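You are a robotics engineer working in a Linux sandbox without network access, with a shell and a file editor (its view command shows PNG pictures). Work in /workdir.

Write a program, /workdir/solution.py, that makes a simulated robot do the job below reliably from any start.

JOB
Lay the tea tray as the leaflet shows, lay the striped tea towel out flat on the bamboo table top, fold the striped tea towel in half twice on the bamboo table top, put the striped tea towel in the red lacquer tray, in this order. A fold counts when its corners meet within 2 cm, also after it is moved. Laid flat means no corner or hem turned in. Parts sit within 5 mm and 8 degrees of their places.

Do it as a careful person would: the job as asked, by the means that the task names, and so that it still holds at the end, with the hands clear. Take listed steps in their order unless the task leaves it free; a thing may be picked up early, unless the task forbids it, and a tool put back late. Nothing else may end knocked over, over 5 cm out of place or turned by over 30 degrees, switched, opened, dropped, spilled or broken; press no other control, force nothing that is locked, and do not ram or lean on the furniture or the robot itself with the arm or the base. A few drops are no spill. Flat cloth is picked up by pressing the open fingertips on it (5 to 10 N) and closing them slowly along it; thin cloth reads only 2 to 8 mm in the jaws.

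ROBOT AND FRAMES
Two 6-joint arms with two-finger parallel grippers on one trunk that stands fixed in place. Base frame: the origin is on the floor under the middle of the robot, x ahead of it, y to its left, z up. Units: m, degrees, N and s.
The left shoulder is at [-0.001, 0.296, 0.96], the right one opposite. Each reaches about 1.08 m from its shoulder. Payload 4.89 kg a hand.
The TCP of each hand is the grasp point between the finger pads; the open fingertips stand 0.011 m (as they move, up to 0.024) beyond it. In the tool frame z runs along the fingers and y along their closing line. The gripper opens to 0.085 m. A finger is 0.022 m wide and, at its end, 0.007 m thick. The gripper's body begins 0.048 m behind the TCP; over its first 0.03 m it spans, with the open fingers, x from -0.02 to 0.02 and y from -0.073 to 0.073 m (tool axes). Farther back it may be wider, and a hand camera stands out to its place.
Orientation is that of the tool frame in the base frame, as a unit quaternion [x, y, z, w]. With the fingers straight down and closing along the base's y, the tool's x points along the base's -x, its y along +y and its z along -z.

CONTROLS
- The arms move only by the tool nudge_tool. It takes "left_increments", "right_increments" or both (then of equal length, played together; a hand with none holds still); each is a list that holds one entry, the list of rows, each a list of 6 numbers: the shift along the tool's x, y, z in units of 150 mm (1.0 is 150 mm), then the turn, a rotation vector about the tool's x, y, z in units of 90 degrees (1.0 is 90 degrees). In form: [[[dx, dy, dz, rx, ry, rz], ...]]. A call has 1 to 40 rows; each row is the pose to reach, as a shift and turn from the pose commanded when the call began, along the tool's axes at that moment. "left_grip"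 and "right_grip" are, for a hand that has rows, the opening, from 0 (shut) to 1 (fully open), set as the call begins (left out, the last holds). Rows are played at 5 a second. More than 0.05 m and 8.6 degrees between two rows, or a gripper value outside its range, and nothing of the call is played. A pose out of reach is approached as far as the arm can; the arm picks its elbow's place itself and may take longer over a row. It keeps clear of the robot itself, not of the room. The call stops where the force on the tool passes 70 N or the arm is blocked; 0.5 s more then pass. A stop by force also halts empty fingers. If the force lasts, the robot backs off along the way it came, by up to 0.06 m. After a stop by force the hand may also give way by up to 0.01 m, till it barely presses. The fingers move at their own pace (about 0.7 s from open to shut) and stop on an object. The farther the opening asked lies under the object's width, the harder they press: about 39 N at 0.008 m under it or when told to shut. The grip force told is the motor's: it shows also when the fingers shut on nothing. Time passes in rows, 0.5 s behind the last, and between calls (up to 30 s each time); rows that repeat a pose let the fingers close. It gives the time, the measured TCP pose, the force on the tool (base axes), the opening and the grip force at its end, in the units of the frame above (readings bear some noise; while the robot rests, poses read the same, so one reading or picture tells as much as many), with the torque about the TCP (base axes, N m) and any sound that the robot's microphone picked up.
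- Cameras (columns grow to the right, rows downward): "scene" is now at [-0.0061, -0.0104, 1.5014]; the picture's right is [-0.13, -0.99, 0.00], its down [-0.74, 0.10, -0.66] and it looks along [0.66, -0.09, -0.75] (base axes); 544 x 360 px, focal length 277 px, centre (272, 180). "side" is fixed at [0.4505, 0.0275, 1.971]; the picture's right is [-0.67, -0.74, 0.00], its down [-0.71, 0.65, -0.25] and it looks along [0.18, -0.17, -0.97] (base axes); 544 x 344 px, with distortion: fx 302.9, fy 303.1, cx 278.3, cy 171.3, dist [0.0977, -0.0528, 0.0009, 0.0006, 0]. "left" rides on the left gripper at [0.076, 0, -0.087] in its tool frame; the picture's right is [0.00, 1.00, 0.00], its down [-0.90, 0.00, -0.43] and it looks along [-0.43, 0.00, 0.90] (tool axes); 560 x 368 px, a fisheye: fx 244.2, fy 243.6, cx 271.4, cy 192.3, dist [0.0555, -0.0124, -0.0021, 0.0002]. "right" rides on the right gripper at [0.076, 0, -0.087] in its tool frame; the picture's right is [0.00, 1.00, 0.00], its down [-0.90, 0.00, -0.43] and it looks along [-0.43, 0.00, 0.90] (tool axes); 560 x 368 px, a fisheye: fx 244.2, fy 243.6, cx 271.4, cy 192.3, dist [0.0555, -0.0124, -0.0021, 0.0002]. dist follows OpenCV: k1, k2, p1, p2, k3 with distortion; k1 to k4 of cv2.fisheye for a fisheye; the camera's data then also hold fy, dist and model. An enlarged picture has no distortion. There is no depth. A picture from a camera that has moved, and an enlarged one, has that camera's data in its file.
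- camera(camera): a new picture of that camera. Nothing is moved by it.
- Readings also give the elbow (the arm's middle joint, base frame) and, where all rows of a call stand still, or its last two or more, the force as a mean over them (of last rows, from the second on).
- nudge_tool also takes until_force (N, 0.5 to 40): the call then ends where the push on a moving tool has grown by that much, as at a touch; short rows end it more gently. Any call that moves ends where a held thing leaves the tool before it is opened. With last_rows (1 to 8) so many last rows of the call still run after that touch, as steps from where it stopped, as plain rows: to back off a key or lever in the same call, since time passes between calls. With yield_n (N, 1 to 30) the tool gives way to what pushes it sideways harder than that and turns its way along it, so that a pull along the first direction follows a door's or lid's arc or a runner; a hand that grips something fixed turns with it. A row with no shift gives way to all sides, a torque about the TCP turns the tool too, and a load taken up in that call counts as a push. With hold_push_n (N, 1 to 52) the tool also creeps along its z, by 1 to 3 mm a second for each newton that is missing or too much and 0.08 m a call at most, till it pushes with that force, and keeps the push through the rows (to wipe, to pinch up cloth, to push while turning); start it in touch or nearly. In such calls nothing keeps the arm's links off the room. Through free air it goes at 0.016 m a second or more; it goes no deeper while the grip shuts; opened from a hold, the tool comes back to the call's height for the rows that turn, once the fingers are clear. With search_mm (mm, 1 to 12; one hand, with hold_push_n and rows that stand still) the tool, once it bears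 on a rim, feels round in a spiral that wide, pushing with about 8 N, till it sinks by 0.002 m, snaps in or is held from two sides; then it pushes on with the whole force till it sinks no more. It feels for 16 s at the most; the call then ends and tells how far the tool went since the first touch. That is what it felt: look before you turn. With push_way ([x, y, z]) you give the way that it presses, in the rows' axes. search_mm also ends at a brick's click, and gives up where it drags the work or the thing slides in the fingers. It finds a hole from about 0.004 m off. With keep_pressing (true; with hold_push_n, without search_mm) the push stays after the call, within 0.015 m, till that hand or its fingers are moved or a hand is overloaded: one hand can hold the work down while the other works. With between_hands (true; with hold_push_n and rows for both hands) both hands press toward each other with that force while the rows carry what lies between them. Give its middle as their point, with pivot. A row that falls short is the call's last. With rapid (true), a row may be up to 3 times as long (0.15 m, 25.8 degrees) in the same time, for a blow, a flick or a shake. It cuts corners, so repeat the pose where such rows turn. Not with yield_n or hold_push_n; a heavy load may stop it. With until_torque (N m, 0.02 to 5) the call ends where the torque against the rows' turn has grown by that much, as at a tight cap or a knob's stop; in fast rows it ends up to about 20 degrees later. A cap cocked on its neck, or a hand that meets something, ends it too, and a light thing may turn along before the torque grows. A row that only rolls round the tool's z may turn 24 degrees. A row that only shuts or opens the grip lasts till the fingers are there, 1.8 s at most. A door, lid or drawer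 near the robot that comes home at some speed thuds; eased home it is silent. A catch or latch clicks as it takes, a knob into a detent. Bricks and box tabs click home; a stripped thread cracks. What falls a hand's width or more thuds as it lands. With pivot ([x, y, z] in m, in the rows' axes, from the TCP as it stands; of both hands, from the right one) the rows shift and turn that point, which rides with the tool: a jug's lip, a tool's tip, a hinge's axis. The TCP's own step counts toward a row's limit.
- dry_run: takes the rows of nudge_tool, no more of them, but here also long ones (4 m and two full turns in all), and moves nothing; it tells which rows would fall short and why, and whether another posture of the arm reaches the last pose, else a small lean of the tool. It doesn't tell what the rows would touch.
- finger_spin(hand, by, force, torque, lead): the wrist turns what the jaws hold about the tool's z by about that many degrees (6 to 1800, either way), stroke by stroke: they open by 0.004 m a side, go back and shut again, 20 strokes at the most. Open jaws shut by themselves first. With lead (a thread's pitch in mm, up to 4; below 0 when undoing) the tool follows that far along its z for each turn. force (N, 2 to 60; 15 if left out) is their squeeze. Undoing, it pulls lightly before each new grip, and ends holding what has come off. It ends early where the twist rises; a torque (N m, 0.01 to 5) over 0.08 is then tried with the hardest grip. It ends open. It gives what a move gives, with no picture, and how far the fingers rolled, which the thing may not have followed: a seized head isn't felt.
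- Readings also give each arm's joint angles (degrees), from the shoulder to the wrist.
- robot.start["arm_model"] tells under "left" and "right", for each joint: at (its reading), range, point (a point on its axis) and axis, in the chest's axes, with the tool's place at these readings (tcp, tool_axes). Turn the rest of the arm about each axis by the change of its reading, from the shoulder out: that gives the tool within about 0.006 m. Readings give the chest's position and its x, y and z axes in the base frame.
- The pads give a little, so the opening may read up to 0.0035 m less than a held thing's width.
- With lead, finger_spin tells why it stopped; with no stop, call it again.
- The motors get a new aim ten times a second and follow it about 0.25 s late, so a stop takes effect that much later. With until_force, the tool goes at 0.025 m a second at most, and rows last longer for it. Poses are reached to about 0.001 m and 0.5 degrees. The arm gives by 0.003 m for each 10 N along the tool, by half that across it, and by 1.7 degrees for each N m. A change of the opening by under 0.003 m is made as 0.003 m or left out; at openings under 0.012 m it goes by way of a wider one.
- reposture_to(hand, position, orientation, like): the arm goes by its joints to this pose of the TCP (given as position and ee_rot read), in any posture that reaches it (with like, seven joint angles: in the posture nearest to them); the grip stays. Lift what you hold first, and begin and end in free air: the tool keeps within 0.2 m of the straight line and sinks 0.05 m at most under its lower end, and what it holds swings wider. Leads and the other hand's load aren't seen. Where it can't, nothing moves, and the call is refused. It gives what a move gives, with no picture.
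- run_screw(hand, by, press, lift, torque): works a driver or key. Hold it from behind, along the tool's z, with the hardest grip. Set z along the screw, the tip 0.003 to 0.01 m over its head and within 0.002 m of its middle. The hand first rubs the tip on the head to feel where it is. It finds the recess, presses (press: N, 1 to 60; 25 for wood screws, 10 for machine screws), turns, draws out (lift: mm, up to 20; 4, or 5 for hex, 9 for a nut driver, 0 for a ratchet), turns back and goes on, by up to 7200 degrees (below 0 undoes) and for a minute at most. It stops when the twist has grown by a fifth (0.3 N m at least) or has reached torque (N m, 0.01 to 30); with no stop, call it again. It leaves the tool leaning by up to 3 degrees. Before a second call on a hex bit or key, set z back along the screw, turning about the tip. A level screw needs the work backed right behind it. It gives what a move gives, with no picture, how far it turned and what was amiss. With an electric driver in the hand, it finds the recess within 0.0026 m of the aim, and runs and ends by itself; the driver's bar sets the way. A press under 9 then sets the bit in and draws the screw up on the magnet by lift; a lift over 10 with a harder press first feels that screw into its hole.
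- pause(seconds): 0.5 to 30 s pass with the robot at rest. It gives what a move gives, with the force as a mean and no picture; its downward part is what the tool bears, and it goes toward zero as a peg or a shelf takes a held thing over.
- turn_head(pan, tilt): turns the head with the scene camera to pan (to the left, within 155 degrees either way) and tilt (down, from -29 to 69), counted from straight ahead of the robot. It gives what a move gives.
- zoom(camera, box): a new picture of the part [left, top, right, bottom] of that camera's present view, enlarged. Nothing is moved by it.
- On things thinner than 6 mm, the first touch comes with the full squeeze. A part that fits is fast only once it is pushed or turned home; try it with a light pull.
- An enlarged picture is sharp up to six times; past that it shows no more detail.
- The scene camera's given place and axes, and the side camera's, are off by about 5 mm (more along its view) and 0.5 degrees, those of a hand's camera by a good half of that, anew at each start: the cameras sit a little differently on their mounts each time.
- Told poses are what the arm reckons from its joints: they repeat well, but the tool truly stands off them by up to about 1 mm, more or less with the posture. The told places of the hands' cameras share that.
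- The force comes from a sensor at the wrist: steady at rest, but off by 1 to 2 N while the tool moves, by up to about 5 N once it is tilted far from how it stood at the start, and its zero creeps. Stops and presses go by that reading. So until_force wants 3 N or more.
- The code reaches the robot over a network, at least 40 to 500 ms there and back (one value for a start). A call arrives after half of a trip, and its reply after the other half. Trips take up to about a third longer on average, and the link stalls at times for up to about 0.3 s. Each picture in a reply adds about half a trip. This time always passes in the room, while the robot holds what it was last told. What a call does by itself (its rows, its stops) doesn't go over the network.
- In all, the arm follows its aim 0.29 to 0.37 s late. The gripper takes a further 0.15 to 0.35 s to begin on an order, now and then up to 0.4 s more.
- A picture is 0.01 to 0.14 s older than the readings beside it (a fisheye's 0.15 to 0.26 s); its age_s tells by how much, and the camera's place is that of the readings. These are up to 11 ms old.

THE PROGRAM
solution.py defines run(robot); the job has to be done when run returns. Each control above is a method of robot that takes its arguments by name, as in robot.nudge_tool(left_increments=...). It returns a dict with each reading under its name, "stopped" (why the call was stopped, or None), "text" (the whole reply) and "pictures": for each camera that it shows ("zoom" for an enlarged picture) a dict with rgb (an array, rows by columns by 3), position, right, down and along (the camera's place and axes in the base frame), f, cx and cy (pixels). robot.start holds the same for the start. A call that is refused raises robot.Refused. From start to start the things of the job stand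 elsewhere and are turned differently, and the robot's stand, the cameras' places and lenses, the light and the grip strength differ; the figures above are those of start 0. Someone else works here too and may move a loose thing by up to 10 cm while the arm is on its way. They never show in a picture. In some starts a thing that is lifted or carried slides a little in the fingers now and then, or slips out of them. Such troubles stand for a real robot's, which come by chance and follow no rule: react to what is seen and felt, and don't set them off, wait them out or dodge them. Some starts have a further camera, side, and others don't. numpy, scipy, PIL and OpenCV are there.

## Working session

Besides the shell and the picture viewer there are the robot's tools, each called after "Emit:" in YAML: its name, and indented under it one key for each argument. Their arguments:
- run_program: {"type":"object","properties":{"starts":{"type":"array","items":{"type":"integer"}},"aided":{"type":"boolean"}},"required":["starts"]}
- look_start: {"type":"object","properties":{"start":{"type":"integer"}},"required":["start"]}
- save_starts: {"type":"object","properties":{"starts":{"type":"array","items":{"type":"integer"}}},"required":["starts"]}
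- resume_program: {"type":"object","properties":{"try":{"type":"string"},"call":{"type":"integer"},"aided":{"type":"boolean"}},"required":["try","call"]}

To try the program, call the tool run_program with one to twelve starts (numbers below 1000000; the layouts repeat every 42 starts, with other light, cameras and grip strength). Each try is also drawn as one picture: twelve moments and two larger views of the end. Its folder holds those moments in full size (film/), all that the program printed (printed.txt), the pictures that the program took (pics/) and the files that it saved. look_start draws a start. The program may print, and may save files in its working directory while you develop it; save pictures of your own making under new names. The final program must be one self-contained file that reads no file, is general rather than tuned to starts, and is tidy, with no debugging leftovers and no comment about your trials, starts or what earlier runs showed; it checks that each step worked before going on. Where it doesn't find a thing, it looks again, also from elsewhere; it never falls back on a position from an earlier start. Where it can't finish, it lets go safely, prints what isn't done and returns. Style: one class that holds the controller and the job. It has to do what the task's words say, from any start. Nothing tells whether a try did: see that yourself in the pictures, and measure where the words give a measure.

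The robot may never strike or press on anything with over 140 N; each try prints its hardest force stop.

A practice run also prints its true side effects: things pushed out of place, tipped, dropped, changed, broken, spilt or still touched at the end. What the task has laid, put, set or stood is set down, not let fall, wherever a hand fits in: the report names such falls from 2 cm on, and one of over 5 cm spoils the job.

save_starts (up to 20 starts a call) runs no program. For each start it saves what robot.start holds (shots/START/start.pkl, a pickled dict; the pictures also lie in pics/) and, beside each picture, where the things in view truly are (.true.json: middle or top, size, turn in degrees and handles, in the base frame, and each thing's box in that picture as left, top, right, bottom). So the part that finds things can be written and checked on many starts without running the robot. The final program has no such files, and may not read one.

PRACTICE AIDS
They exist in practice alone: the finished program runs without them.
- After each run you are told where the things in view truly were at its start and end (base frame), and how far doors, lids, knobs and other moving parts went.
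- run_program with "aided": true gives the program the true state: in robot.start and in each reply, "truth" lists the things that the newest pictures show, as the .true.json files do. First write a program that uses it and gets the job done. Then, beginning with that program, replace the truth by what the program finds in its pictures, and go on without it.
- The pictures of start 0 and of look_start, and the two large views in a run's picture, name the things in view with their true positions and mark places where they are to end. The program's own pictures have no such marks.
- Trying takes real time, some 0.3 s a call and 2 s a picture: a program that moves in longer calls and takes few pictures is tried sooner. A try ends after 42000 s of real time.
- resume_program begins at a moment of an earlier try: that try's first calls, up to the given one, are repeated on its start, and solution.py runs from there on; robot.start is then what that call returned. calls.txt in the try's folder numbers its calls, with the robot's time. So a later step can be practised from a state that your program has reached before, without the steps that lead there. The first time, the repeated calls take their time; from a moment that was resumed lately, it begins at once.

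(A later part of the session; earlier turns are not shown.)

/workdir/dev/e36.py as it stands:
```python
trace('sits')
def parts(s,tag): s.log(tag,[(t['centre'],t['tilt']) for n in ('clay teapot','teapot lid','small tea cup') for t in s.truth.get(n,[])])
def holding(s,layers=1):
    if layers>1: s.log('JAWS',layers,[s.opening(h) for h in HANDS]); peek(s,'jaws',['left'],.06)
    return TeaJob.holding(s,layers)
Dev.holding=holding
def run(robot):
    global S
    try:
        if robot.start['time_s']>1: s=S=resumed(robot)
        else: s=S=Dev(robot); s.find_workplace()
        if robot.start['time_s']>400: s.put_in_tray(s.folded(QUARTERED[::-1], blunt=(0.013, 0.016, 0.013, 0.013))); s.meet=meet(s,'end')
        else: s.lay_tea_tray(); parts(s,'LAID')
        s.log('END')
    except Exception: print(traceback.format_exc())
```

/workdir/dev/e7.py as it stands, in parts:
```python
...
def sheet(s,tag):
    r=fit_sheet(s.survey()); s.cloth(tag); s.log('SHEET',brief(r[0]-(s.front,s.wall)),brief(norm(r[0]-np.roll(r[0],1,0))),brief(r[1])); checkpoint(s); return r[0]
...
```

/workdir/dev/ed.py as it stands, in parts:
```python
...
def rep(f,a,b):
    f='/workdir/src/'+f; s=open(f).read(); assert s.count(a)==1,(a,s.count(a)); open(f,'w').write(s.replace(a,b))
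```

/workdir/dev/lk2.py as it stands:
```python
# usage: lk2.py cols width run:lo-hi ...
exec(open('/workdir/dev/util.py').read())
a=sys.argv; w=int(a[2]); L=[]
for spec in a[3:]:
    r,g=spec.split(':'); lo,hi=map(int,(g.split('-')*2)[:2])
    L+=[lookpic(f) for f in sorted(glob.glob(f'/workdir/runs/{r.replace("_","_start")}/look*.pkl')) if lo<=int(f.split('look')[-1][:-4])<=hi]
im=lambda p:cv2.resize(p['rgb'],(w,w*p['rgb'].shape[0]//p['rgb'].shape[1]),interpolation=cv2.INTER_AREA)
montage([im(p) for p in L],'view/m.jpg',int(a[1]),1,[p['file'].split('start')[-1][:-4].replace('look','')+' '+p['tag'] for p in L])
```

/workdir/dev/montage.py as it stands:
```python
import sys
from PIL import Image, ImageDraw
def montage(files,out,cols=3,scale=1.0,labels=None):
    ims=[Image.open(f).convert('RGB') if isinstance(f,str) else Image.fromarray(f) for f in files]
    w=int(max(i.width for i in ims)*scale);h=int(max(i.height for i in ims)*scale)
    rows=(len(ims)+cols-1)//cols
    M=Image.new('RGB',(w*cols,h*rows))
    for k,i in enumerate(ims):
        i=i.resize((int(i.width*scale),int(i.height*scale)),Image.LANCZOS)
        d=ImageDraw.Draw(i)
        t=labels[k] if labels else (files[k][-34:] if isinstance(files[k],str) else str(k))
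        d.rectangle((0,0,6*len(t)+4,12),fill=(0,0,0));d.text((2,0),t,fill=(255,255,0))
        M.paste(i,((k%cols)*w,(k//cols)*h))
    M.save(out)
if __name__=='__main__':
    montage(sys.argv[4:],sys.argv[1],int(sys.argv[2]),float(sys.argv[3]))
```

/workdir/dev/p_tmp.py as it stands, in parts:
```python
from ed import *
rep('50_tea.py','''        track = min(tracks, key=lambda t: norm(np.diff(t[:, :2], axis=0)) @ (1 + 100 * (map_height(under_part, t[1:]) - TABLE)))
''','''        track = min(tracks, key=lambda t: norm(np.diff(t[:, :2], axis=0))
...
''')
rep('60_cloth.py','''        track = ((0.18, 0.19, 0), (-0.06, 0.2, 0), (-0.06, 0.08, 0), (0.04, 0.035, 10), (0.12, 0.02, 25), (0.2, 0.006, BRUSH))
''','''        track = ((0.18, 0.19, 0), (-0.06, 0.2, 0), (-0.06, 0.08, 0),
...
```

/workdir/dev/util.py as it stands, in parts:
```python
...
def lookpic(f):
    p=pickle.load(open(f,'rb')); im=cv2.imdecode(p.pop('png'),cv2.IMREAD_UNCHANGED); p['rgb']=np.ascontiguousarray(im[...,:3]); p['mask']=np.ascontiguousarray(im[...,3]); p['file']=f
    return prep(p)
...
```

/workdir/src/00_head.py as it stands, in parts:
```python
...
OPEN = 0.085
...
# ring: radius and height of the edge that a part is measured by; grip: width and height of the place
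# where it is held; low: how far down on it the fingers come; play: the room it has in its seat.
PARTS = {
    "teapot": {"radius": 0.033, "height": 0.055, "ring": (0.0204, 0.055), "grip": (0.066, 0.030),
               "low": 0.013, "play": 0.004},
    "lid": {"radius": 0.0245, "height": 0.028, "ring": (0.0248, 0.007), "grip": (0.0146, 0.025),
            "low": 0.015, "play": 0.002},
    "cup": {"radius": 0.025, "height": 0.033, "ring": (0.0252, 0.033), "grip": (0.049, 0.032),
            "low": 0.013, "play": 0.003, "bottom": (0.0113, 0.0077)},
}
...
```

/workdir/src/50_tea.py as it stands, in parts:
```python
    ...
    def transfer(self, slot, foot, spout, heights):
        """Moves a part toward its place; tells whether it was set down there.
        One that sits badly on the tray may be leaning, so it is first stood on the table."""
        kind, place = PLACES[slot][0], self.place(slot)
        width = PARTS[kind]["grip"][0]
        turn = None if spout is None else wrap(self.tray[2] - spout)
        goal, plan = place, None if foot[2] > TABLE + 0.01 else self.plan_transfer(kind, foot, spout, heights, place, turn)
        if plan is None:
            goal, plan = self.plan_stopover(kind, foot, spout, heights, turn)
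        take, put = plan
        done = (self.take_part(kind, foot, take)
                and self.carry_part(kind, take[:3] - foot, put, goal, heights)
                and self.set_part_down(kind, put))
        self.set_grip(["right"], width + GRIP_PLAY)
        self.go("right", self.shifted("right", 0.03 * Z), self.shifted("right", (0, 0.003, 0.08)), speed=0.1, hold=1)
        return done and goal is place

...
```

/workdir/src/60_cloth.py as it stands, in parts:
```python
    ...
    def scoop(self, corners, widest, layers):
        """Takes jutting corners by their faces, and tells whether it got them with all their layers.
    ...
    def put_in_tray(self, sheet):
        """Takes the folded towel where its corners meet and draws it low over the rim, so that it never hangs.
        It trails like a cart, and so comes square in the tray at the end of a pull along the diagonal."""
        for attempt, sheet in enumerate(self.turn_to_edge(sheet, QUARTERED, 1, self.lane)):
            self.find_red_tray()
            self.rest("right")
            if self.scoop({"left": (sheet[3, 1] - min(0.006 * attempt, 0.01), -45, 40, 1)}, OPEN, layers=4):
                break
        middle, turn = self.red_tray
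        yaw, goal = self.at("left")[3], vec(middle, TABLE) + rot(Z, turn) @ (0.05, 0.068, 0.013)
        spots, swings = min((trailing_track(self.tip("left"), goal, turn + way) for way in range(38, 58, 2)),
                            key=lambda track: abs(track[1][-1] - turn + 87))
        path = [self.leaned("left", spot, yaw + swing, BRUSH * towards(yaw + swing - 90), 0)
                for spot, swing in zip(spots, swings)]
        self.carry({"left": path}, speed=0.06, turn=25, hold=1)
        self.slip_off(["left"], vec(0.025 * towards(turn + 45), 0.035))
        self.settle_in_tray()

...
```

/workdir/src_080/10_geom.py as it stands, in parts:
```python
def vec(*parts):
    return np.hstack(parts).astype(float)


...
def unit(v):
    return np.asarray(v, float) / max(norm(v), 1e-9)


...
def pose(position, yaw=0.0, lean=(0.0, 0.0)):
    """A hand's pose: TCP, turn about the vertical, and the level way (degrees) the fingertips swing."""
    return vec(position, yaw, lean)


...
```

View /workdir/view/m.jpg

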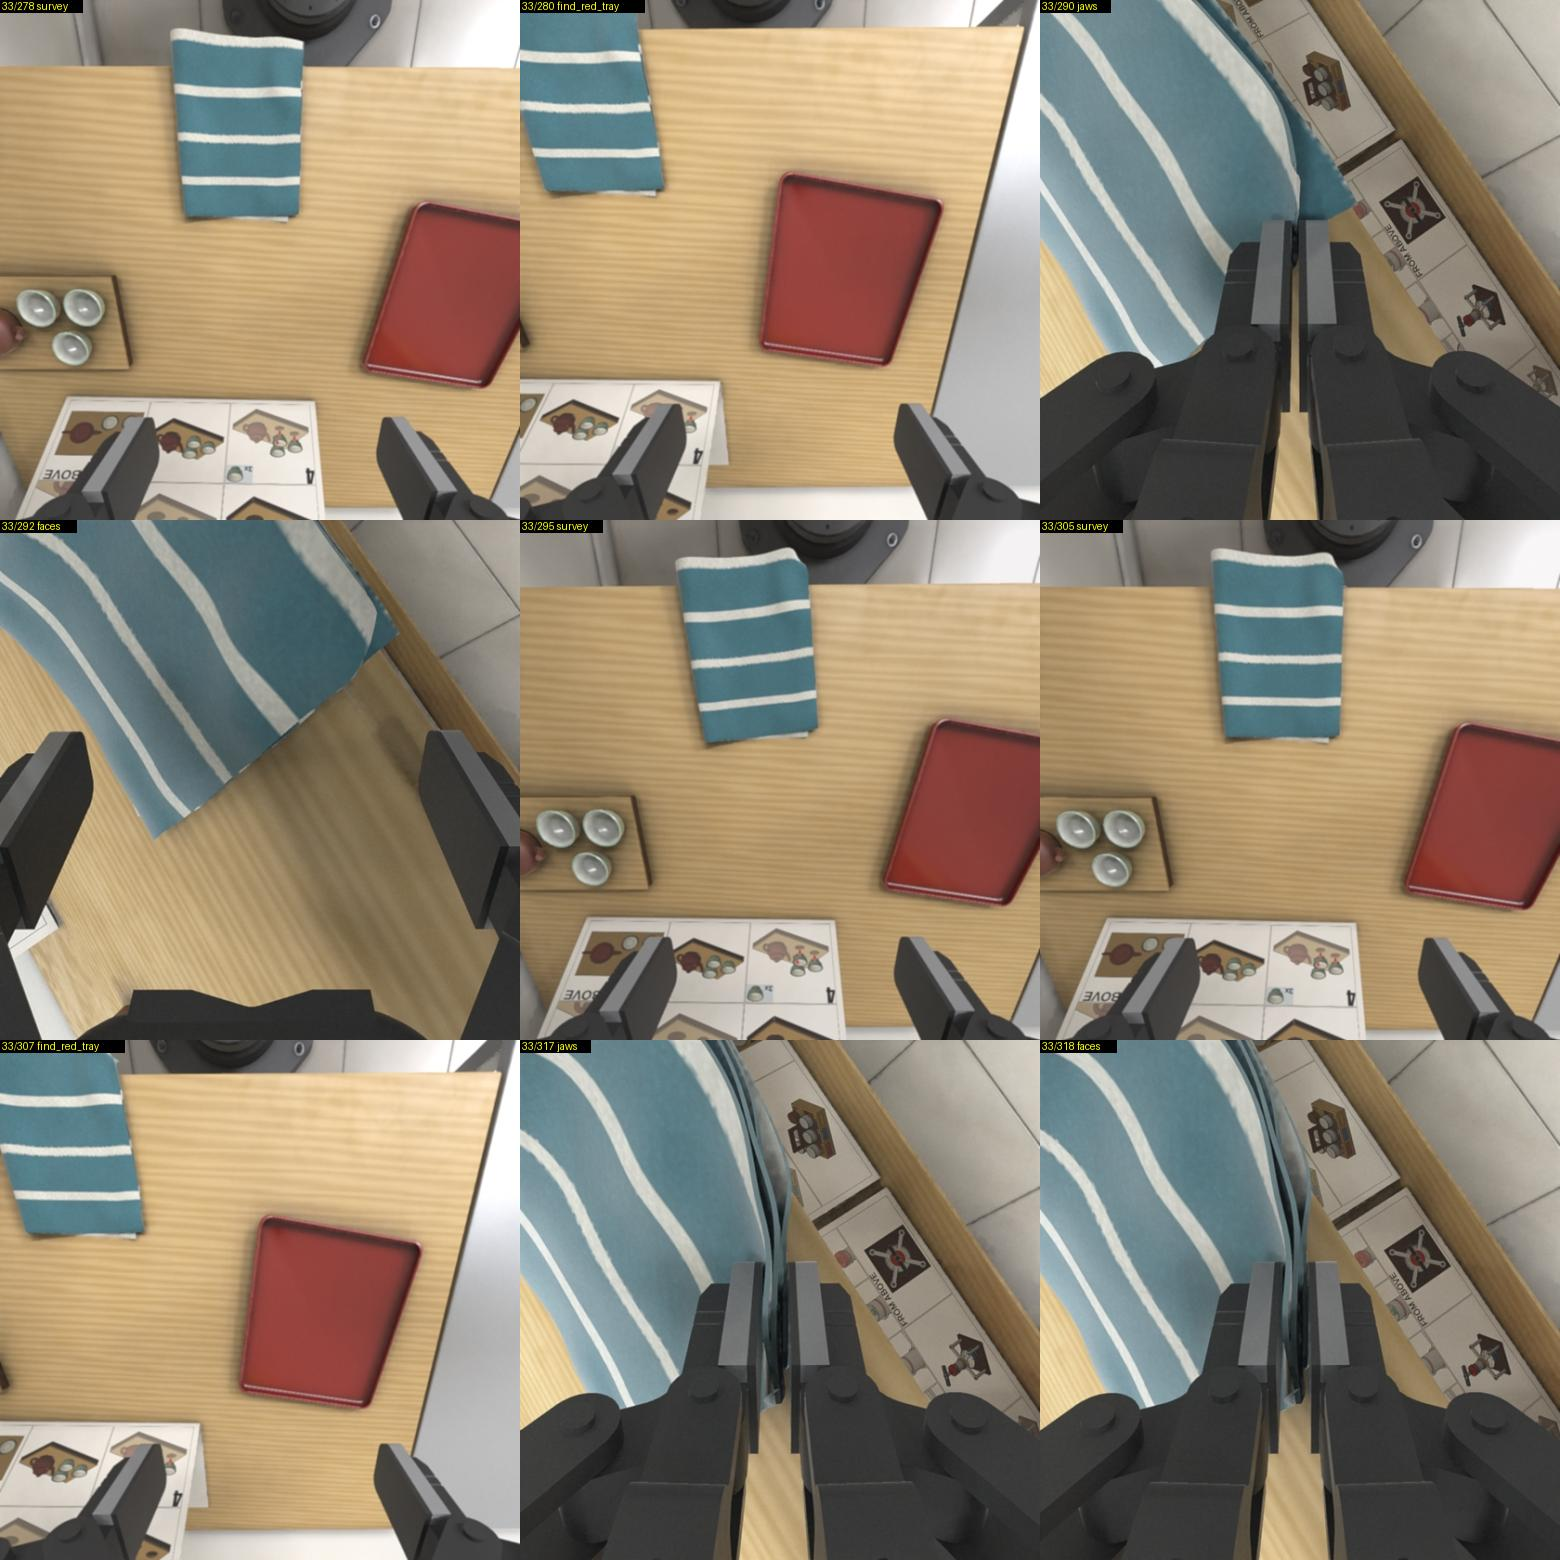

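```bash
cd /workdir && python3 - <<'E'
exec(open('dev/ed.py').read())
rep('60_cloth.py','''            if self.scoop({"left": (sheet[3, 1] - min(0.006 * attempt, 0.01), -45, 40, 1)}, OPEN, layers=4):
''','''            deeper = 0.009 if attempt else 0.004
            if self.scoop({"left": (sheet[3, 1] - deeper, -45, 40, 1)}, OPEN, layers=4):
''')
rep('60_cloth.py','(0.05, 0.068, 0.013)','(0.05, 0.068 - deeper, 0.013)')
rep('00_head.py','''play: the room it has in its seat.
''','''play: the room it has in its seat;
# drift: how far it comes to stand off the aim, the way the fingers lean; bottom: as ring, for a cup's inner bottom.
''')
rep('00_head.py','"low": 0.013, "play": 0.004}','"low": 0.013, "play": 0.004, "drift": 0.0016}')
rep('00_head.py','"low": 0.015, "play": 0.002}','"low": 0.015, "play": 0.002, "drift": 0}')
rep('00_head.py','"play": 0.003, "bottom"','"play": 0.003, "drift": 0, "bottom"')
rep('50_tea.py','''        take, put = plan
''','''        take, put = plan
        put = put - pose(vec(PARTS[kind]["drift"] * unit(put[4:]), 0))
''')
E
grep -n "def unit" -A4 src/10_geom.py; sh dev/mk.sh dev/e36.py;  python3 dev/blobs.py 082_33:255
```

```text
11:def unit(v):
12-    return np.asarray(v, float) / max(norm(v), 1e-9)
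13-
14-
15-def heading(v):
```

Emit:
resume_program:
  try: "082_start33"
  call: 255
  aided: true

```text
start 33: the program ran to its end; ended at 712 s after 56 calls; force stops 1, the hardest at 77 N; side effects: none; picture: runs/089_start33/film.png
truly, at the start (base frame, m): clay teapot middle [0.575, -0.417, 0.767], turned -96.0 degrees; teapot lid middle [0.528, -0.527, 0.754], turned -13.0 degrees; small tea cup middle [0.513, -0.237, 0.756], turned 57.0 degrees; small tea cup middle [0.489, -0.426, 0.756], turned -74.0 degrees; small tea cup middle [0.483, -0.349, 0.756], turned 67.0 degrees; striped tea towel middle [0.67, -0.127, 0.762], its own corners [[0.662, -0.013, 0.741], [0.631, -0.125, 0.742], [0.685, -0.248, 0.741], [0.766, -0.053, 0.768]], 22% lying open; bamboo table top top [0.784, -0.12, 0.74], turned -90.0 degrees; towel tray top [0.705, 0.169, 0.744], turned -99.0 degrees; red lacquer tray middle [0.705, 0.169, 0.749], turned -99.0 degrees
truly, at the end (base frame, m): clay teapot middle [0.735, -0.494, 0.785], turned -90.0 degrees; teapot lid middle [0.736, -0.495, 0.82], turned -13.0 degrees; small tea cup middle [0.7, -0.355, 0.774], turned 57.0 degrees; small tea cup middle [0.76, -0.387, 0.774], turned -74.0 degrees; small tea cup middle [0.701, -0.418, 0.774], turned 67.0 degrees; striped tea towel middle [0.706, 0.175, 0.748], its own corners [[0.79, 0.238, 0.745], [0.784, 0.243, 0.748], [0.793, 0.246, 0.75], [0.789, 0.248, 0.751]], 26% lying open; bamboo table top top [0.784, -0.12, 0.74], turned -90.0 degrees; towel tray top [0.705, 0.169, 0.744], turned -99.0 degrees; red lacquer tray middle [0.705, 0.169, 0.749], turned -99.0 degrees
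```

```bash
cd /workdir; cut -c1-260 runs/089_start33/log.txt; cat runs/089_start33/printed.txt; tail -45 runs/089_start33/calls.txt | cut -c1-200; python3 dev/lk2.py 3 520 089_33:276-320
```

```text
[258|590s|2] TOWEL check2 [[279, 575, 1], [272, 577, 3], [282, 582, 4], [281, 580, 6]] 0.26 0.764 [0.0, 0.0853]
[258|590s|2] SHEET True ([151.0, 181.0, 145.0, 180.0], 0.0014, [2.0, 7.0, 2.0, 3.0]) area 1.028
[258|590s|2] CHECKPOINT 258 
[264|608s|51] STOP stopped in row 11 (left hand): the held thing left the tool; the commanded pose is now the measured one
[268|616s|57] TOWEL check2 [[89, 517, 1], [87, 510, 3], [83, 520, 4], [84, 519, 6]] 0.26 0.765 [0.0853, 0.0853]
[268|616s|57] SHEET True ([180.0, 152.0, 180.0, 146.0], 0.0013, [4.0, 2.0, 7.0, 1.0]) area 1.032
[268|616s|57] CHECKPOINT 268 
[274|633s|93] STOP stopped in row 12 (left hand): the held thing left the tool; the commanded pose is now the measured one
[278|642s|99] TOWEL check2 [[-15, 520, -9], [-20, 513, -2], [-24, 524, -4], [-24, 522, -1]] 0.26 0.764 [0.0853, 0.0853]
[278|642s|99] SHEET True ([172.0, 152.0, 172.0, 147.0], 0.0016, [3.0, 2.0, 9.0, 2.0]) area 0.986
[278|642s|99] CHECKPOINT 278 
[288|665s|130] TOWEL check2 [[-15, 520, -9], [-20, 513, -2], [-24, 524, -4], [-24, 522, -1]] 0.26 0.764 [0.0853, 0.0853]
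[288|665s|130] SHEET True ([172.0, 152.0, 172.0, 147.0], 0.0014, [3.0, 2.0, 8.0, 1.0]) area 0.985
[288|665s|130] CHECKPOINT 288 
[290|667s|132] find_red_tray [] -> [[0.7063, 0.1706], -9.2461]
[293|677s|142] SHORT left [0.4452, -0.0763, 0.7429, 45.0, 28.2843, -28.2843] [0.4389, -0.0715, 0.7476, 45.4549, 28.3037, -27.0402] [] [ 39.  46. 124. 209.  87.  85.]
[294|678s|147] STOP stopped in row 5 (left hand): the force on the tool passed its limit at 77 N (the readings are from after the stop); the commanded pose is now the measured one
[294|678s|147] SHORT left [0.4452, -0.1073, 0.7429, 45.0, 28.2843, -28.2843] [0.4415, -0.0887, 0.7438, 45.3611, 27.758, -26.7481] [] [ 40.  46. 122. 206.  88.  86.]
[300|688s|174] JAWS 4 [0.004, 0.0853]
[301|688s|176] TOWEL jaws [[-12, 514, 20], [-15, 508, 19], [-17, 516, 29], [-18, 516, 31]] 0.25 0.771 [0.004, 0.0853]
[301|688s|176]    tips [[-6.0, 502.0, 8.0], [50.0, 190.0, 261.0]] [[0.8, -3.3, 5.8], [-0.7, 0.0, 0.1]]
[302|688s|177] TOWEL faces [[-12, 514, 20], [-15, 508, 19], [-17, 516, 29], [-18, 516, 31]] 0.25 0.771 [0.004, 0.0853]
[302|688s|177]    tips [[-6.0, 502.0, 8.0], [50.0, 190.0, 261.0]] [[0.8, -3.3, 5.8], [-0.7, 0.0, 0.1]]
[305|699s|232] TOWEL carry [[341, 818, 31], [335, 822, 30], [341, 825, 40], [341, 826, 42]] 0.25 0.782 [0.004, 0.0853]
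[306|699s|234] TOWEL laid [[341, 818, 31], [335, 822, 30], [341, 825, 40], [341, 826, 42]] 0.25 0.782 [0.004, 0.0853]
[306|699s|234]    tips [[328.0, 815.0, 18.0], [50.0, 190.0, 261.0]] [[-1.6, -0.7, 0.8], [-0.2, 0.1, -0.9]]
[311|712s|258] TOWEL check2 [[353, 827, 5], [347, 832, 8], [356, 835, 10], [352, 837, 11]] 0.26 0.768 [0.022, 0.0853]
[311|712s|258] SHEET True ([150.0, 183.0, 145.0, 183.0], 0.0017, [2.0, 9.0, 2.0, 3.0]) area 1.039
[311|712s|258] CHECKPOINT 311 
[311|712s|258] settle_in_tray [] -> None
[311|712s|258] put_in_tray [[[0.5831000208854675, -0.1906999945640564], [0.7343000173568726, -0.1851000040769577], [0.7196999788284302, -0.004900000058114529], [0.5745999813079834, -0.010999999940395355]]] -> None
[311|712s|258] MEET end [8, 10, 12, 10, 8, 5]
[311|712s|258] END
267 616.1 s nudge_tool
268 616.3 s zoom
269 619.4 s nudge_tool
270 623.2 s nudge_tool
271 625.0 s nudge_tool
272 627.2 s nudge_tool
273 630.5 s nudge_tool
274 633.4 s nudge_tool
275 634.8 s nudge_tool
276 638.6 s nudge_tool
277 641.6 s nudge_tool
278 641.8 s zoom
279 644.9 s nudge_tool
280 648.5 s nudge_tool
281 650.1 s nudge_tool
282 652.3 s nudge_tool
283 653.4 s nudge_tool
284 656.6 s nudge_tool
285 658.0 s nudge_tool
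286 661.8 s nudge_tool
287 664.8 s nudge_tool
288 664.9 s zoom
289 667.3 s nudge_tool
290 667.4 s zoom
291 671.3 s nudge_tool
292 674.7 s nudge_tool
293 676.7 s nudge_tool
294 678.3 s nudge_tool
295 679.8 s nudge_tool
296 681.6 s nudge_tool
297 683.2 s nudge_tool
298 684.8 s nudge_tool
299 686.2 s nudge_tool
300 687.8 s nudge_tool
301 687.9 s zoom
302 688.1 s zoom
303 693.7 s nudge_tool
304 698.8 s nudge_tool
305 699.0 s zoom
306 699.2 s zoom
307 702.3 s nudge_tool
308 704.0 s nudge_tool
309 707.6 s nudge_tool
310 711.5 s nudge_tool
311 711.6 s zoom
```

```bash
cd /workdir && python3 - <<'E'
exec(open('dev/util.py').read())
L=[np.array(Image.open(f'shots/{k}/pics/000_{c}.png').convert('RGB')) for k in (33,8) for c in ('scene','side','left')]
L=[cv2.resize(i,(600,400)) for i in L]
for r,n in (('089_start33',301),('088_start33',292)):
    L.append(cv2.resize(lookpic(f'runs/{r}/look{n}.pkl')['rgb'],(600,400)))
f=[f for f in sorted(glob.glob('runs/082_start546/look*.pkl')) if pickle.load(open(f,'rb'))['tag']=='faces'][-1]
L.append(cv2.resize(lookpic(f)['rgb'],(600,400)))
montage(L,'view/m.jpg',3,1,['33 scene','33 side','33 left','8 scene','8 side','8 left','089','088','546'])
E
grep -n "SHORT\|passed its limit" runs/0[6-8]*/log.txt | cut -c1-230 | tail -70
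```

```text
runs/066_start257/log.txt:143:[283|673s|1383] SHORT left [0.6315, -0.1422, 1.1357, 0.0, 3.5643, -3.5066] [0.7226, -0.2568, 0.869, -41.8586, 11.1264, -13.739] [] [ 36.  64.  36. 118.  86.  -5.]
runs/066_start257/log.txt:144:[283|673s|1383] SHORT right [0.633, -0.3431, 1.1347, 118.3123, 0.0, 0.0] [0.5902, -0.421, 0.868, 76.5661, 3.3642, 7.7682] [] [-19.  15. 117. 133.  82. -95.]
runs/066_start267/log.txt:55:[137|319s|505] SHORT left [0.683, -0.0254, 1.1247, -90.0, 0.0, 0.0] [0.5323, -0.0492, 0.8833, -103.325, -0.0188, -0.161] [] [ 33.  30.  90. 121.  90. -70.]
runs/066_start267/log.txt:56:[137|319s|505] SHORT right [0.683, -0.2621, 1.1247, 90.0, 0.0, 0.0] [0.5266, -0.2949, 0.8847, 95.9149, -0.0084, 0.1618] [] [ -1.   9. 121. 130.  90. -97.]
runs/066_start267/log.txt:129:[246|614s|1198] SHORT left [0.533, -0.0225, 1.1347, -90.0, 0.0, 0.0] [0.4779, -0.0178, 0.8847, -85.218, -0.0708, -0.2463] [] [ 33.  23. 102. 125.  90. -52.]
runs/066_start267/log.txt:130:[246|614s|1198] SHORT right [0.533, -0.265, 1.1347, 90.0, 0.0, 0.0] [0.4957, -0.2681, 0.885, 95.0284, -0.0071, 0.162] [] [  2.   6. 125. 131.  90. -93.]
runs/066_start269/log.txt:78:[166|358s|642] SHORT left [0.635, -0.0739, 1.1347, 0.0, 0.0, 0.0] [0.7475, -0.2031, 0.8605, -45.5605, 10.0812, -13.7126] [] [ 32.  61.  44. 121.  84. -12.]
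runs/066_start269/log.txt:79:[166|358s|642] SHORT right [0.635, -0.2836, 1.1347, 123.4993, 0.0, 0.0] [0.6022, -0.3707, 0.863, 77.8757, 2.9524, 7.8395] [] [-13.  17. 116. 134.  82. -91.]
runs/066_start272/log.txt:74:[171|365s|678] SHORT left [0.654, -0.1492, 0.7662, -78.5546, 0.0485, -0.4838] [0.6529, -0.1474, 0.7566, -78.5546, -0.2177, -0.2661] [] [ 34.  59.  59. 118.  90. -44.]
runs/066_start273/log.txt:92:[196|473s|833] SHORT left [0.3781, -0.1984, 0.766, 0.1146, 0.2294, -0.229] [0.376, -0.198, 0.7572, 0.1146, -0.1146, -0.0001] [] [ 52.  44.  89. 133.  90.  52.]
runs/067_start294/log.txt:79:[185|420s|706] SHORT left [0.6555, -0.09, 0.7654, -78.5546, 0.1936, -0.3064] [0.6543, -0.0887, 0.757, -78.5546, 0.1774, -0.1451] [] [ 31.  54.  70. 123.  90. -48.]
runs/067_start295/log.txt:158:[321|748s|1458] SHORT left [0.6031, -0.0763, 0.7668, -78.7159, 0.0159, -0.1613] [0.6023, -0.0751, 0.7583, -78.8045, 0.0885, -0.0727] [] [ 32.  48.  81. 129.  90. -47.]
runs/067_start296/log.txt:84:[209|486s|810] SHORT left [0.6034, -0.0902, 0.7654, -78.2322, -0.0723, -0.0889] [0.602, -0.0881, 0.7571, -78.2322, -0.0723, -0.0889] [] [ 33.  49.  79. 128.  90. -46.]
runs/067_start299/log.txt:55:[158|378s|499] SHORT left [0.8514, -0.1768, 0.8168, -92.2466, -1.3757, -40.6112] [0.8513, -0.1765, 0.8087, -92.0707, -1.3878, -40.1766] [] [ 20.  80.  20. 115.  52. -66.]
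runs/067_start299/log.txt:147:[301|772s|1409] SHORT left [0.5804, -0.2035, 0.7663, 0.3438, 0.2309, -0.5723] [0.5787, -0.2033, 0.7573, 0.2292, -0.1139, -0.344] [] [ 41.  57.  62. 119.  90.  41.]
runs/067_start304/log.txt:74:[176|441s|703] SHORT left [0.6035, -0.0847, 0.7651, -78.3934, 0.0, 0.0] [0.6028, -0.0826, 0.7565, -78.3934, -0.0888, 0.0724] [] [ 32.  49.  79. 128.  90. -46.]
runs/067_start320/log.txt:82:[201|450s|762] SHORT left [0.7053, -0.1379, 0.7657, -79.127, 0.2074, -0.4686] [0.7047, -0.1365, 0.7574, -79.127, -0.0576, -0.2496] [] [ 32.  63.  50. 113.  90. -47.]
runs/067_start323/log.txt:74:[178|443s|767] SHORT left [0.5532, -0.1293, 0.7646, -79.4497, 0.0149, -0.1614] [0.5523, -0.1276, 0.7564, -79.4497, -0.4109, 0.0434] [] [ 38.  48.  80. 128.  90. -42.]
runs/067_start324/log.txt:80:[195|422s|706] SHORT left [0.6059, -0.1026, 0.7653, -78.3934, 0.1052, -0.2336] [0.6046, -0.1005, 0.7571, -78.3934, 0.1776, -0.1448] [] [ 33.  50.  76. 127.  90. -45.]
runs/068_start343/log.txt:90:[202|496s|888] SHORT left [0.6051, -0.0913, 0.7656, -71.3552, -0.0406, -0.2531] [0.6046, -0.0894, 0.7561, -71.3552, -0.0669, -0.0931] [] [ 33.  49.  78. 128.  90. -39.]
runs/068_start344/log.txt:133:[277|674s|1384] SHORT left [0.6035, -0.1777, 0.766, -71.4483, -0.0408, -0.2529] [0.6026, -0.1761, 0.7582, -71.4483, -0.1599, -0.0261] [] [ 38.  56.  63. 120.  90. -33.]
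runs/068_start345/log.txt:4:[21|43s|36] SHORT right [0.7333, -0.4927, 0.8076, 90.0564, 0.0197, -20.0] [0.6895, -0.4815, 0.8321, 91.2339, 0.3785, -20.026] [] [ -10.   32.  101.  137.  110. -102.]
runs/068_start348/log.txt:73:[171|396s|738] SHORT left [0.605, -0.0954, 0.7655, -71.6082, 0.2118, -0.2941] [0.6045, -0.0947, 0.7574, -71.6082, 0.0929, -0.067] [] [ 33.  50.  77. 127.  90. -38.]
runs/069_start380/log.txt:74:[175|446s|1038] SHORT left [0.6035, -0.0888, 0.7651, -71.3552, -0.0549, -0.6662] [0.6023, -0.0871, 0.7568, -71.4483, -0.1077, -0.3459] [] [ 33.  49.  79. 128.  90. -39.]
runs/069_start381/log.txt:80:[188|431s|997] SHORT left [0.5552, -0.1393, 0.7658, -71.6082, -0.067, -0.0929] [0.5549, -0.1379, 0.7573, -71.6082, -0.1859, 0.1341] [] [ 38.  49.  78. 127.  90. -34.]
runs/069_start384/log.txt:9:[39|78s|81] SHORT right [0.8352, -0.5923, 0.8076, 89.8947, -0.0367, -20.0] [0.6759, -0.3598, 0.807, 90.4939, -0.1577, -20.1246] [] [  1.  34. 100. 134. 110. -90.]
runs/069_start384/log.txt:89:[219|474s|1059] SHORT right [0.707, -0.1941, 0.7658, -71.6082, 0.16, 0.0259] [0.7061, -0.1936, 0.7575, -71.6082, 0.067, 0.0929] [] [  8.  43.  91. 134.  90.  80.]
runs/074_start463/log.txt:94:[226|549s|1419] SHORT left [0.6036, -0.0756, 0.7654, -70.6224, -0.1598, -0.0273] [0.6024, -0.0741, 0.7571, -70.7159, -0.1868, 0.1326] [] [ 32.  48.  81. 128.  90. -39.]
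runs/074_start464/log.txt:7:[33|72s|69] SHORT right [0.7353, -0.4909, 0.8079, 90.1025, 0.0447, -25.0] [0.5503, -0.4698, 0.8017, 88.8375, -0.9912, -25.2318] [] [-10.  24. 124. 152. 115. -99.]
runs/074_start469/log.txt:69:[180|426s|924] SHORT left [0.6027, -0.0912, 0.7657, -71.4483, 0.093, -0.0669] [0.6031, -0.0897, 0.7565, -71.4483, 0.0408, 0.2529] [] [ 33.  49.  78. 127.  90. -39.]
runs/074_start473/log.txt:72:[186|414s|910] SHORT left [0.604, -0.1004, 0.7652, -71.7682, -0.0415, -0.2529] [0.6033, -0.0994, 0.7569, -71.7682, -0.1601, -0.0257] [] [ 33.  50.  77. 126.  90. -38.]
runs/074_start483/log.txt:129:[281|642s|1714] STOP stopped in row 2 (right hand): the force on the tool passed its limit at 127 N (the readings are from after the stop); the commanded pose is now the measured one
runs/074_start483/log.txt:130:[282|643s|1717] STOP stopped in row 1 (right hand): the force on the tool passed its limit at 102 N (the readings are from after the stop); the commanded pose is now the measured one
runs/074_start483/log.txt:131:[282|643s|1717] SHORT right [0.3858, -0.4175, 0.8164, -90.081, -0.081, -0.0809] [0.3851, -0.4173, 0.7653, -90.1621, -0.3242, 0.0005] [] [-24.  10. 152. 161.  90.  66.]
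runs/074_start483/log.txt:191:[409|950s|2688] SHORT right [0.6117, -0.2981, 0.7821, -163.2788, -0.9226, 36.7427] [0.612, -0.3062, 0.7814, -162.8731, -0.0659, 34.844] [] [-17.  31. 115. 135.  57. 143.]
runs/074_start487/log.txt:68:[175|442s|981] SHORT left [0.6034, -0.0998, 0.7657, -72.0211, 0.0506, -0.3201] [0.6025, -0.0988, 0.7568, -72.1811, -0.0675, -0.0926] [] [ 33.  50.  77. 127.  90. -39.]
runs/074_start492/log.txt:68:[175|400s|838] SHORT left [0.6059, -0.099, 0.7657, -73.3272, 0.2074, -0.2972] [0.6051, -0.0979, 0.7569, -73.4191, 0.1837, -0.1369] [] [ 33.  50.  77. 127.  90. -40.]
runs/077_start21/log.txt:5:[5|11s|5] STOP stopped in row 1 (right hand): the force on the tool passed its limit at 93 N (the readings are from after the stop); the commanded pose is now the measured one
runs/077_start21/log.txt:19:[15|32s|15] STOP stopped in row 1 (right hand): the force on the tool passed its limit at 180 N (the readings are from after the stop); the commanded pose is now the measured one
runs/077_start21/log.txt:26:[20|42s|21] STOP stopped in row 2 (right hand): the force on the tool passed its limit at 81 N (the readings are from after the stop); the commanded pose is now the measured one
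runs/077_start21/log.txt:33:[25|52s|26] STOP stopped in row 1 (right hand): the force on the tool passed its limit at 194 N (the readings are from after the stop); the commanded pose is now the measured one
runs/077_start21/log.txt:40:[30|62s|30] STOP stopped in row 2 (right hand): the force on the tool passed its limit at 107 N (the readings are from after the stop); the commanded pose is now the measured one
runs/077_start483/log.txt:5:[5|11s|5] STOP stopped in row 1 (right hand): the force on the tool passed its limit at 141 N (the readings are from after the stop); the commanded pose is now the measured one
runs/077_start483/log.txt:7:[6|12s|6] STOP stopped in row 1 (right hand): the force on the tool passed its limit at 96 N (the readings are from after the stop); the commanded pose is now the measured one
runs/077_start483/log.txt:8:[6|12s|6] SHORT right [0.3811, -0.3435, 0.8163, 18.4711, 8.7987, 3.0575] [0.3826, -0.3437, 0.7659, 18.6031, 9.178, 2.8988] [] [-15.  12. 158. 178.  85. -33.]
runs/077_start483/log.txt:14:[10|20s|10] STOP stopped in row 1 (right hand): the force on the tool passed its limit at 144 N (the readings are from after the stop); the commanded pose is now the measured one
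runs/077_start483/log.txt:21:[15|30s|14] STOP stopped in row 1 (right hand): the force on the tool passed its limit at 180 N (the readings are from after the stop); the commanded pose is now the measured one
runs/077_start483/log.txt:23:[16|30s|15] STOP stopped in row 1 (right hand): the force on the tool passed its limit at 95 N (the readings are from after the stop); the commanded pose is now the measured one
runs/077_start483/log.txt:24:[16|30s|15] SHORT right [0.3751, -0.3298, 0.8156, 90.081, 0.243, -0.0808] [0.3747, -0.3299, 0.7642, 90.081, 0.0001, -0.162] [] [ -8.  10. 151. 162.  90. -98.]
runs/077_start483/log.txt:26:[17|31s|15] STOP stopped in row 1 (right hand): the force on the tool passed its limit at 93 N (the readings are from after the stop); the commanded pose is now the measured one
runs/077_start483/log.txt:27:[17|31s|15] SHORT right [0.36, -0.33, 0.7949, 80.0, 0.0, 0.0] [0.375, -0.33, 0.7644, 90.081, -0.0809, -0.081] [] [ -8.  10. 151. 162.  90. -98.]
runs/077_start483/log.txt:37:RuntimeError: a hand was stopped on its way (stopped in row 1 (right hand): the force on the tool passed its limit at 93 N (the readings are from after the stop); the commanded pose is now the measured
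runs/078_start21/log.txt:39:[45|95s|49] STOP stopped in row 3 (right hand): the force on the tool passed its limit at 70 N (the readings are from after the stop); the commanded pose is now the measured one
runs/078_start483/log.txt:39:[45|84s|43] STOP stopped in row 2 (right hand): the force on the tool passed its limit at 80 N (the readings are from after the stop); the commanded pose is now the measured one
runs/079_start516/log.txt:193:[363|883s|2679] STOP stopped in row 1 (right hand): the force on the tool passed its limit at 70 N (the readings are from after the stop); the commanded pose is now the measured one
runs/079_start525/log.txt:69:[177|418s|1000] SHORT left [0.5044, -0.1992, 0.7653, -72.0211, 0.1013, -0.6402] [0.5034, -0.1975, 0.7565, -72.0211, 0.0506, -0.3201] [] [ 44.  51.  75. 126.  90. -28.]
runs/079_start525/log.txt:115:[264|648s|1789] STOP stopped in row 2 (right hand): the force on the tool passed its limit at 81 N (the readings are from after the stop); the commanded pose is now the measured one
runs/079_start525/log.txt:159:[350|868s|2305] SHORT left [0.5036, -0.1984, 0.7651, -72.7541, -0.0437, -0.2525] [0.5031, -0.1974, 0.757, -72.7541, -0.2525, 0.0437] [] [ 44.  51.  75. 126.  90. -29.]
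runs/079_start529/log.txt:90:[215|541s|1461] SHORT left [0.6034, -0.1006, 0.7656, -71.7682, -0.0158, -0.413] [0.6028, -0.0996, 0.7575, -71.7682, -0.0415, -0.2529] [] [ 33.  50.  77. 127.  90. -38.]
runs/079_start531/log.txt:74:[190|440s|1034] SHORT left [0.6072, -0.1866, 0.7657, -71.9283, 0.1946, -0.7078] [0.6064, -0.1849, 0.7572, -71.861, -0.0161, -0.4127] [] [ 38.  58.  61. 119.  90. -34.]
runs/079_start531/log.txt:120:[302|703s|1839] SHORT left [0.547, -0.3093, 0.7797, -44.9224, 0.0, 0.0] [0.75, -0.1007, 1.2449, -44.7925, 23.6863, -18.2876] [] [ 27.  40.  33. 102.  84. -17.]
runs/082_start33/log.txt:74:[190|436s|764] SHORT left [0.6077, -0.0993, 0.7661, -72.3413, 0.0249, -0.1602] [0.6064, -0.0983, 0.7581, -72.4338, -0.0677, -0.0924] [] [ 33.  50.  76. 126.  90. -39.]
runs/082_start554/log.txt:99:[244|540s|963] SHORT left [0.6048, -0.1787, 0.7653, -72.0211, 0.236, -0.4548] [0.6043, -0.1771, 0.7567, -72.0211, 0.0506, -0.3201] [] [ 38.  57.  63. 120.  90. -34.]
runs/082_start559/log.txt:69:[177|403s|696] SHORT left [0.5532, -0.1593, 0.7651, -71.9283, 0.1437, -0.3876] [0.5525, -0.1579, 0.7567, -72.0211, -0.042, -0.2527] [] [ 39.  51.  75. 126.  90. -33.]
runs/082_start565/log.txt:31:[113|220s|211] SHORT right [0.8105, -0.4361, 0.8097, -15.0, -4.8296, 1.2941] [0.8132, -0.4449, 0.8353, -15.9846, -3.6091, -1.8073] [] [-11.  46.  70. 113.  92.   5.]
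runs/082_start565/log.txt:32:[114|224s|216] SHORT right [0.8132, -0.4449, 0.8353, -15.9846, -3.6091, -1.8073] [0.8097, -0.4377, 0.8103, -15.1893, -4.6827, 1.3184] [] [-12.  48.  71. 114.  90.   3.]
runs/082_start570/log.txt:75:[198|479s|864] SHORT left [0.5556, -0.0883, 0.7657, -71.7682, 0.1699, -0.5473] [0.5549, -0.087, 0.7569, -71.7682, -0.0415, -0.2529] [] [ 35.  45.  86. 132.  90. -37.]
runs/089_start33/log.txt:16:[293|677s|142] SHORT left [0.4452, -0.0763, 0.7429, 45.0, 28.2843, -28.2843] [0.4389, -0.0715, 0.7476, 45.4549, 28.3037, -27.0402] [] [ 39.  46. 124. 209.  87.  85.]
runs/089_start33/log.txt:17:[294|678s|147] STOP stopped in row 5 (left hand): the force on the tool passed its limit at 77 N (the readings are from after the stop); the commanded pose is now the measured one
runs/089_start33/log.txt:18:[294|678s|147] SHORT left [0.4452, -0.1073, 0.7429, 45.0, 28.2843, -28.2843] [0.4415, -0.0887, 0.7438, 45.3611, 27.758, -26.7481] [] [ 40.  46. 122. 206.  88.  86.]
```

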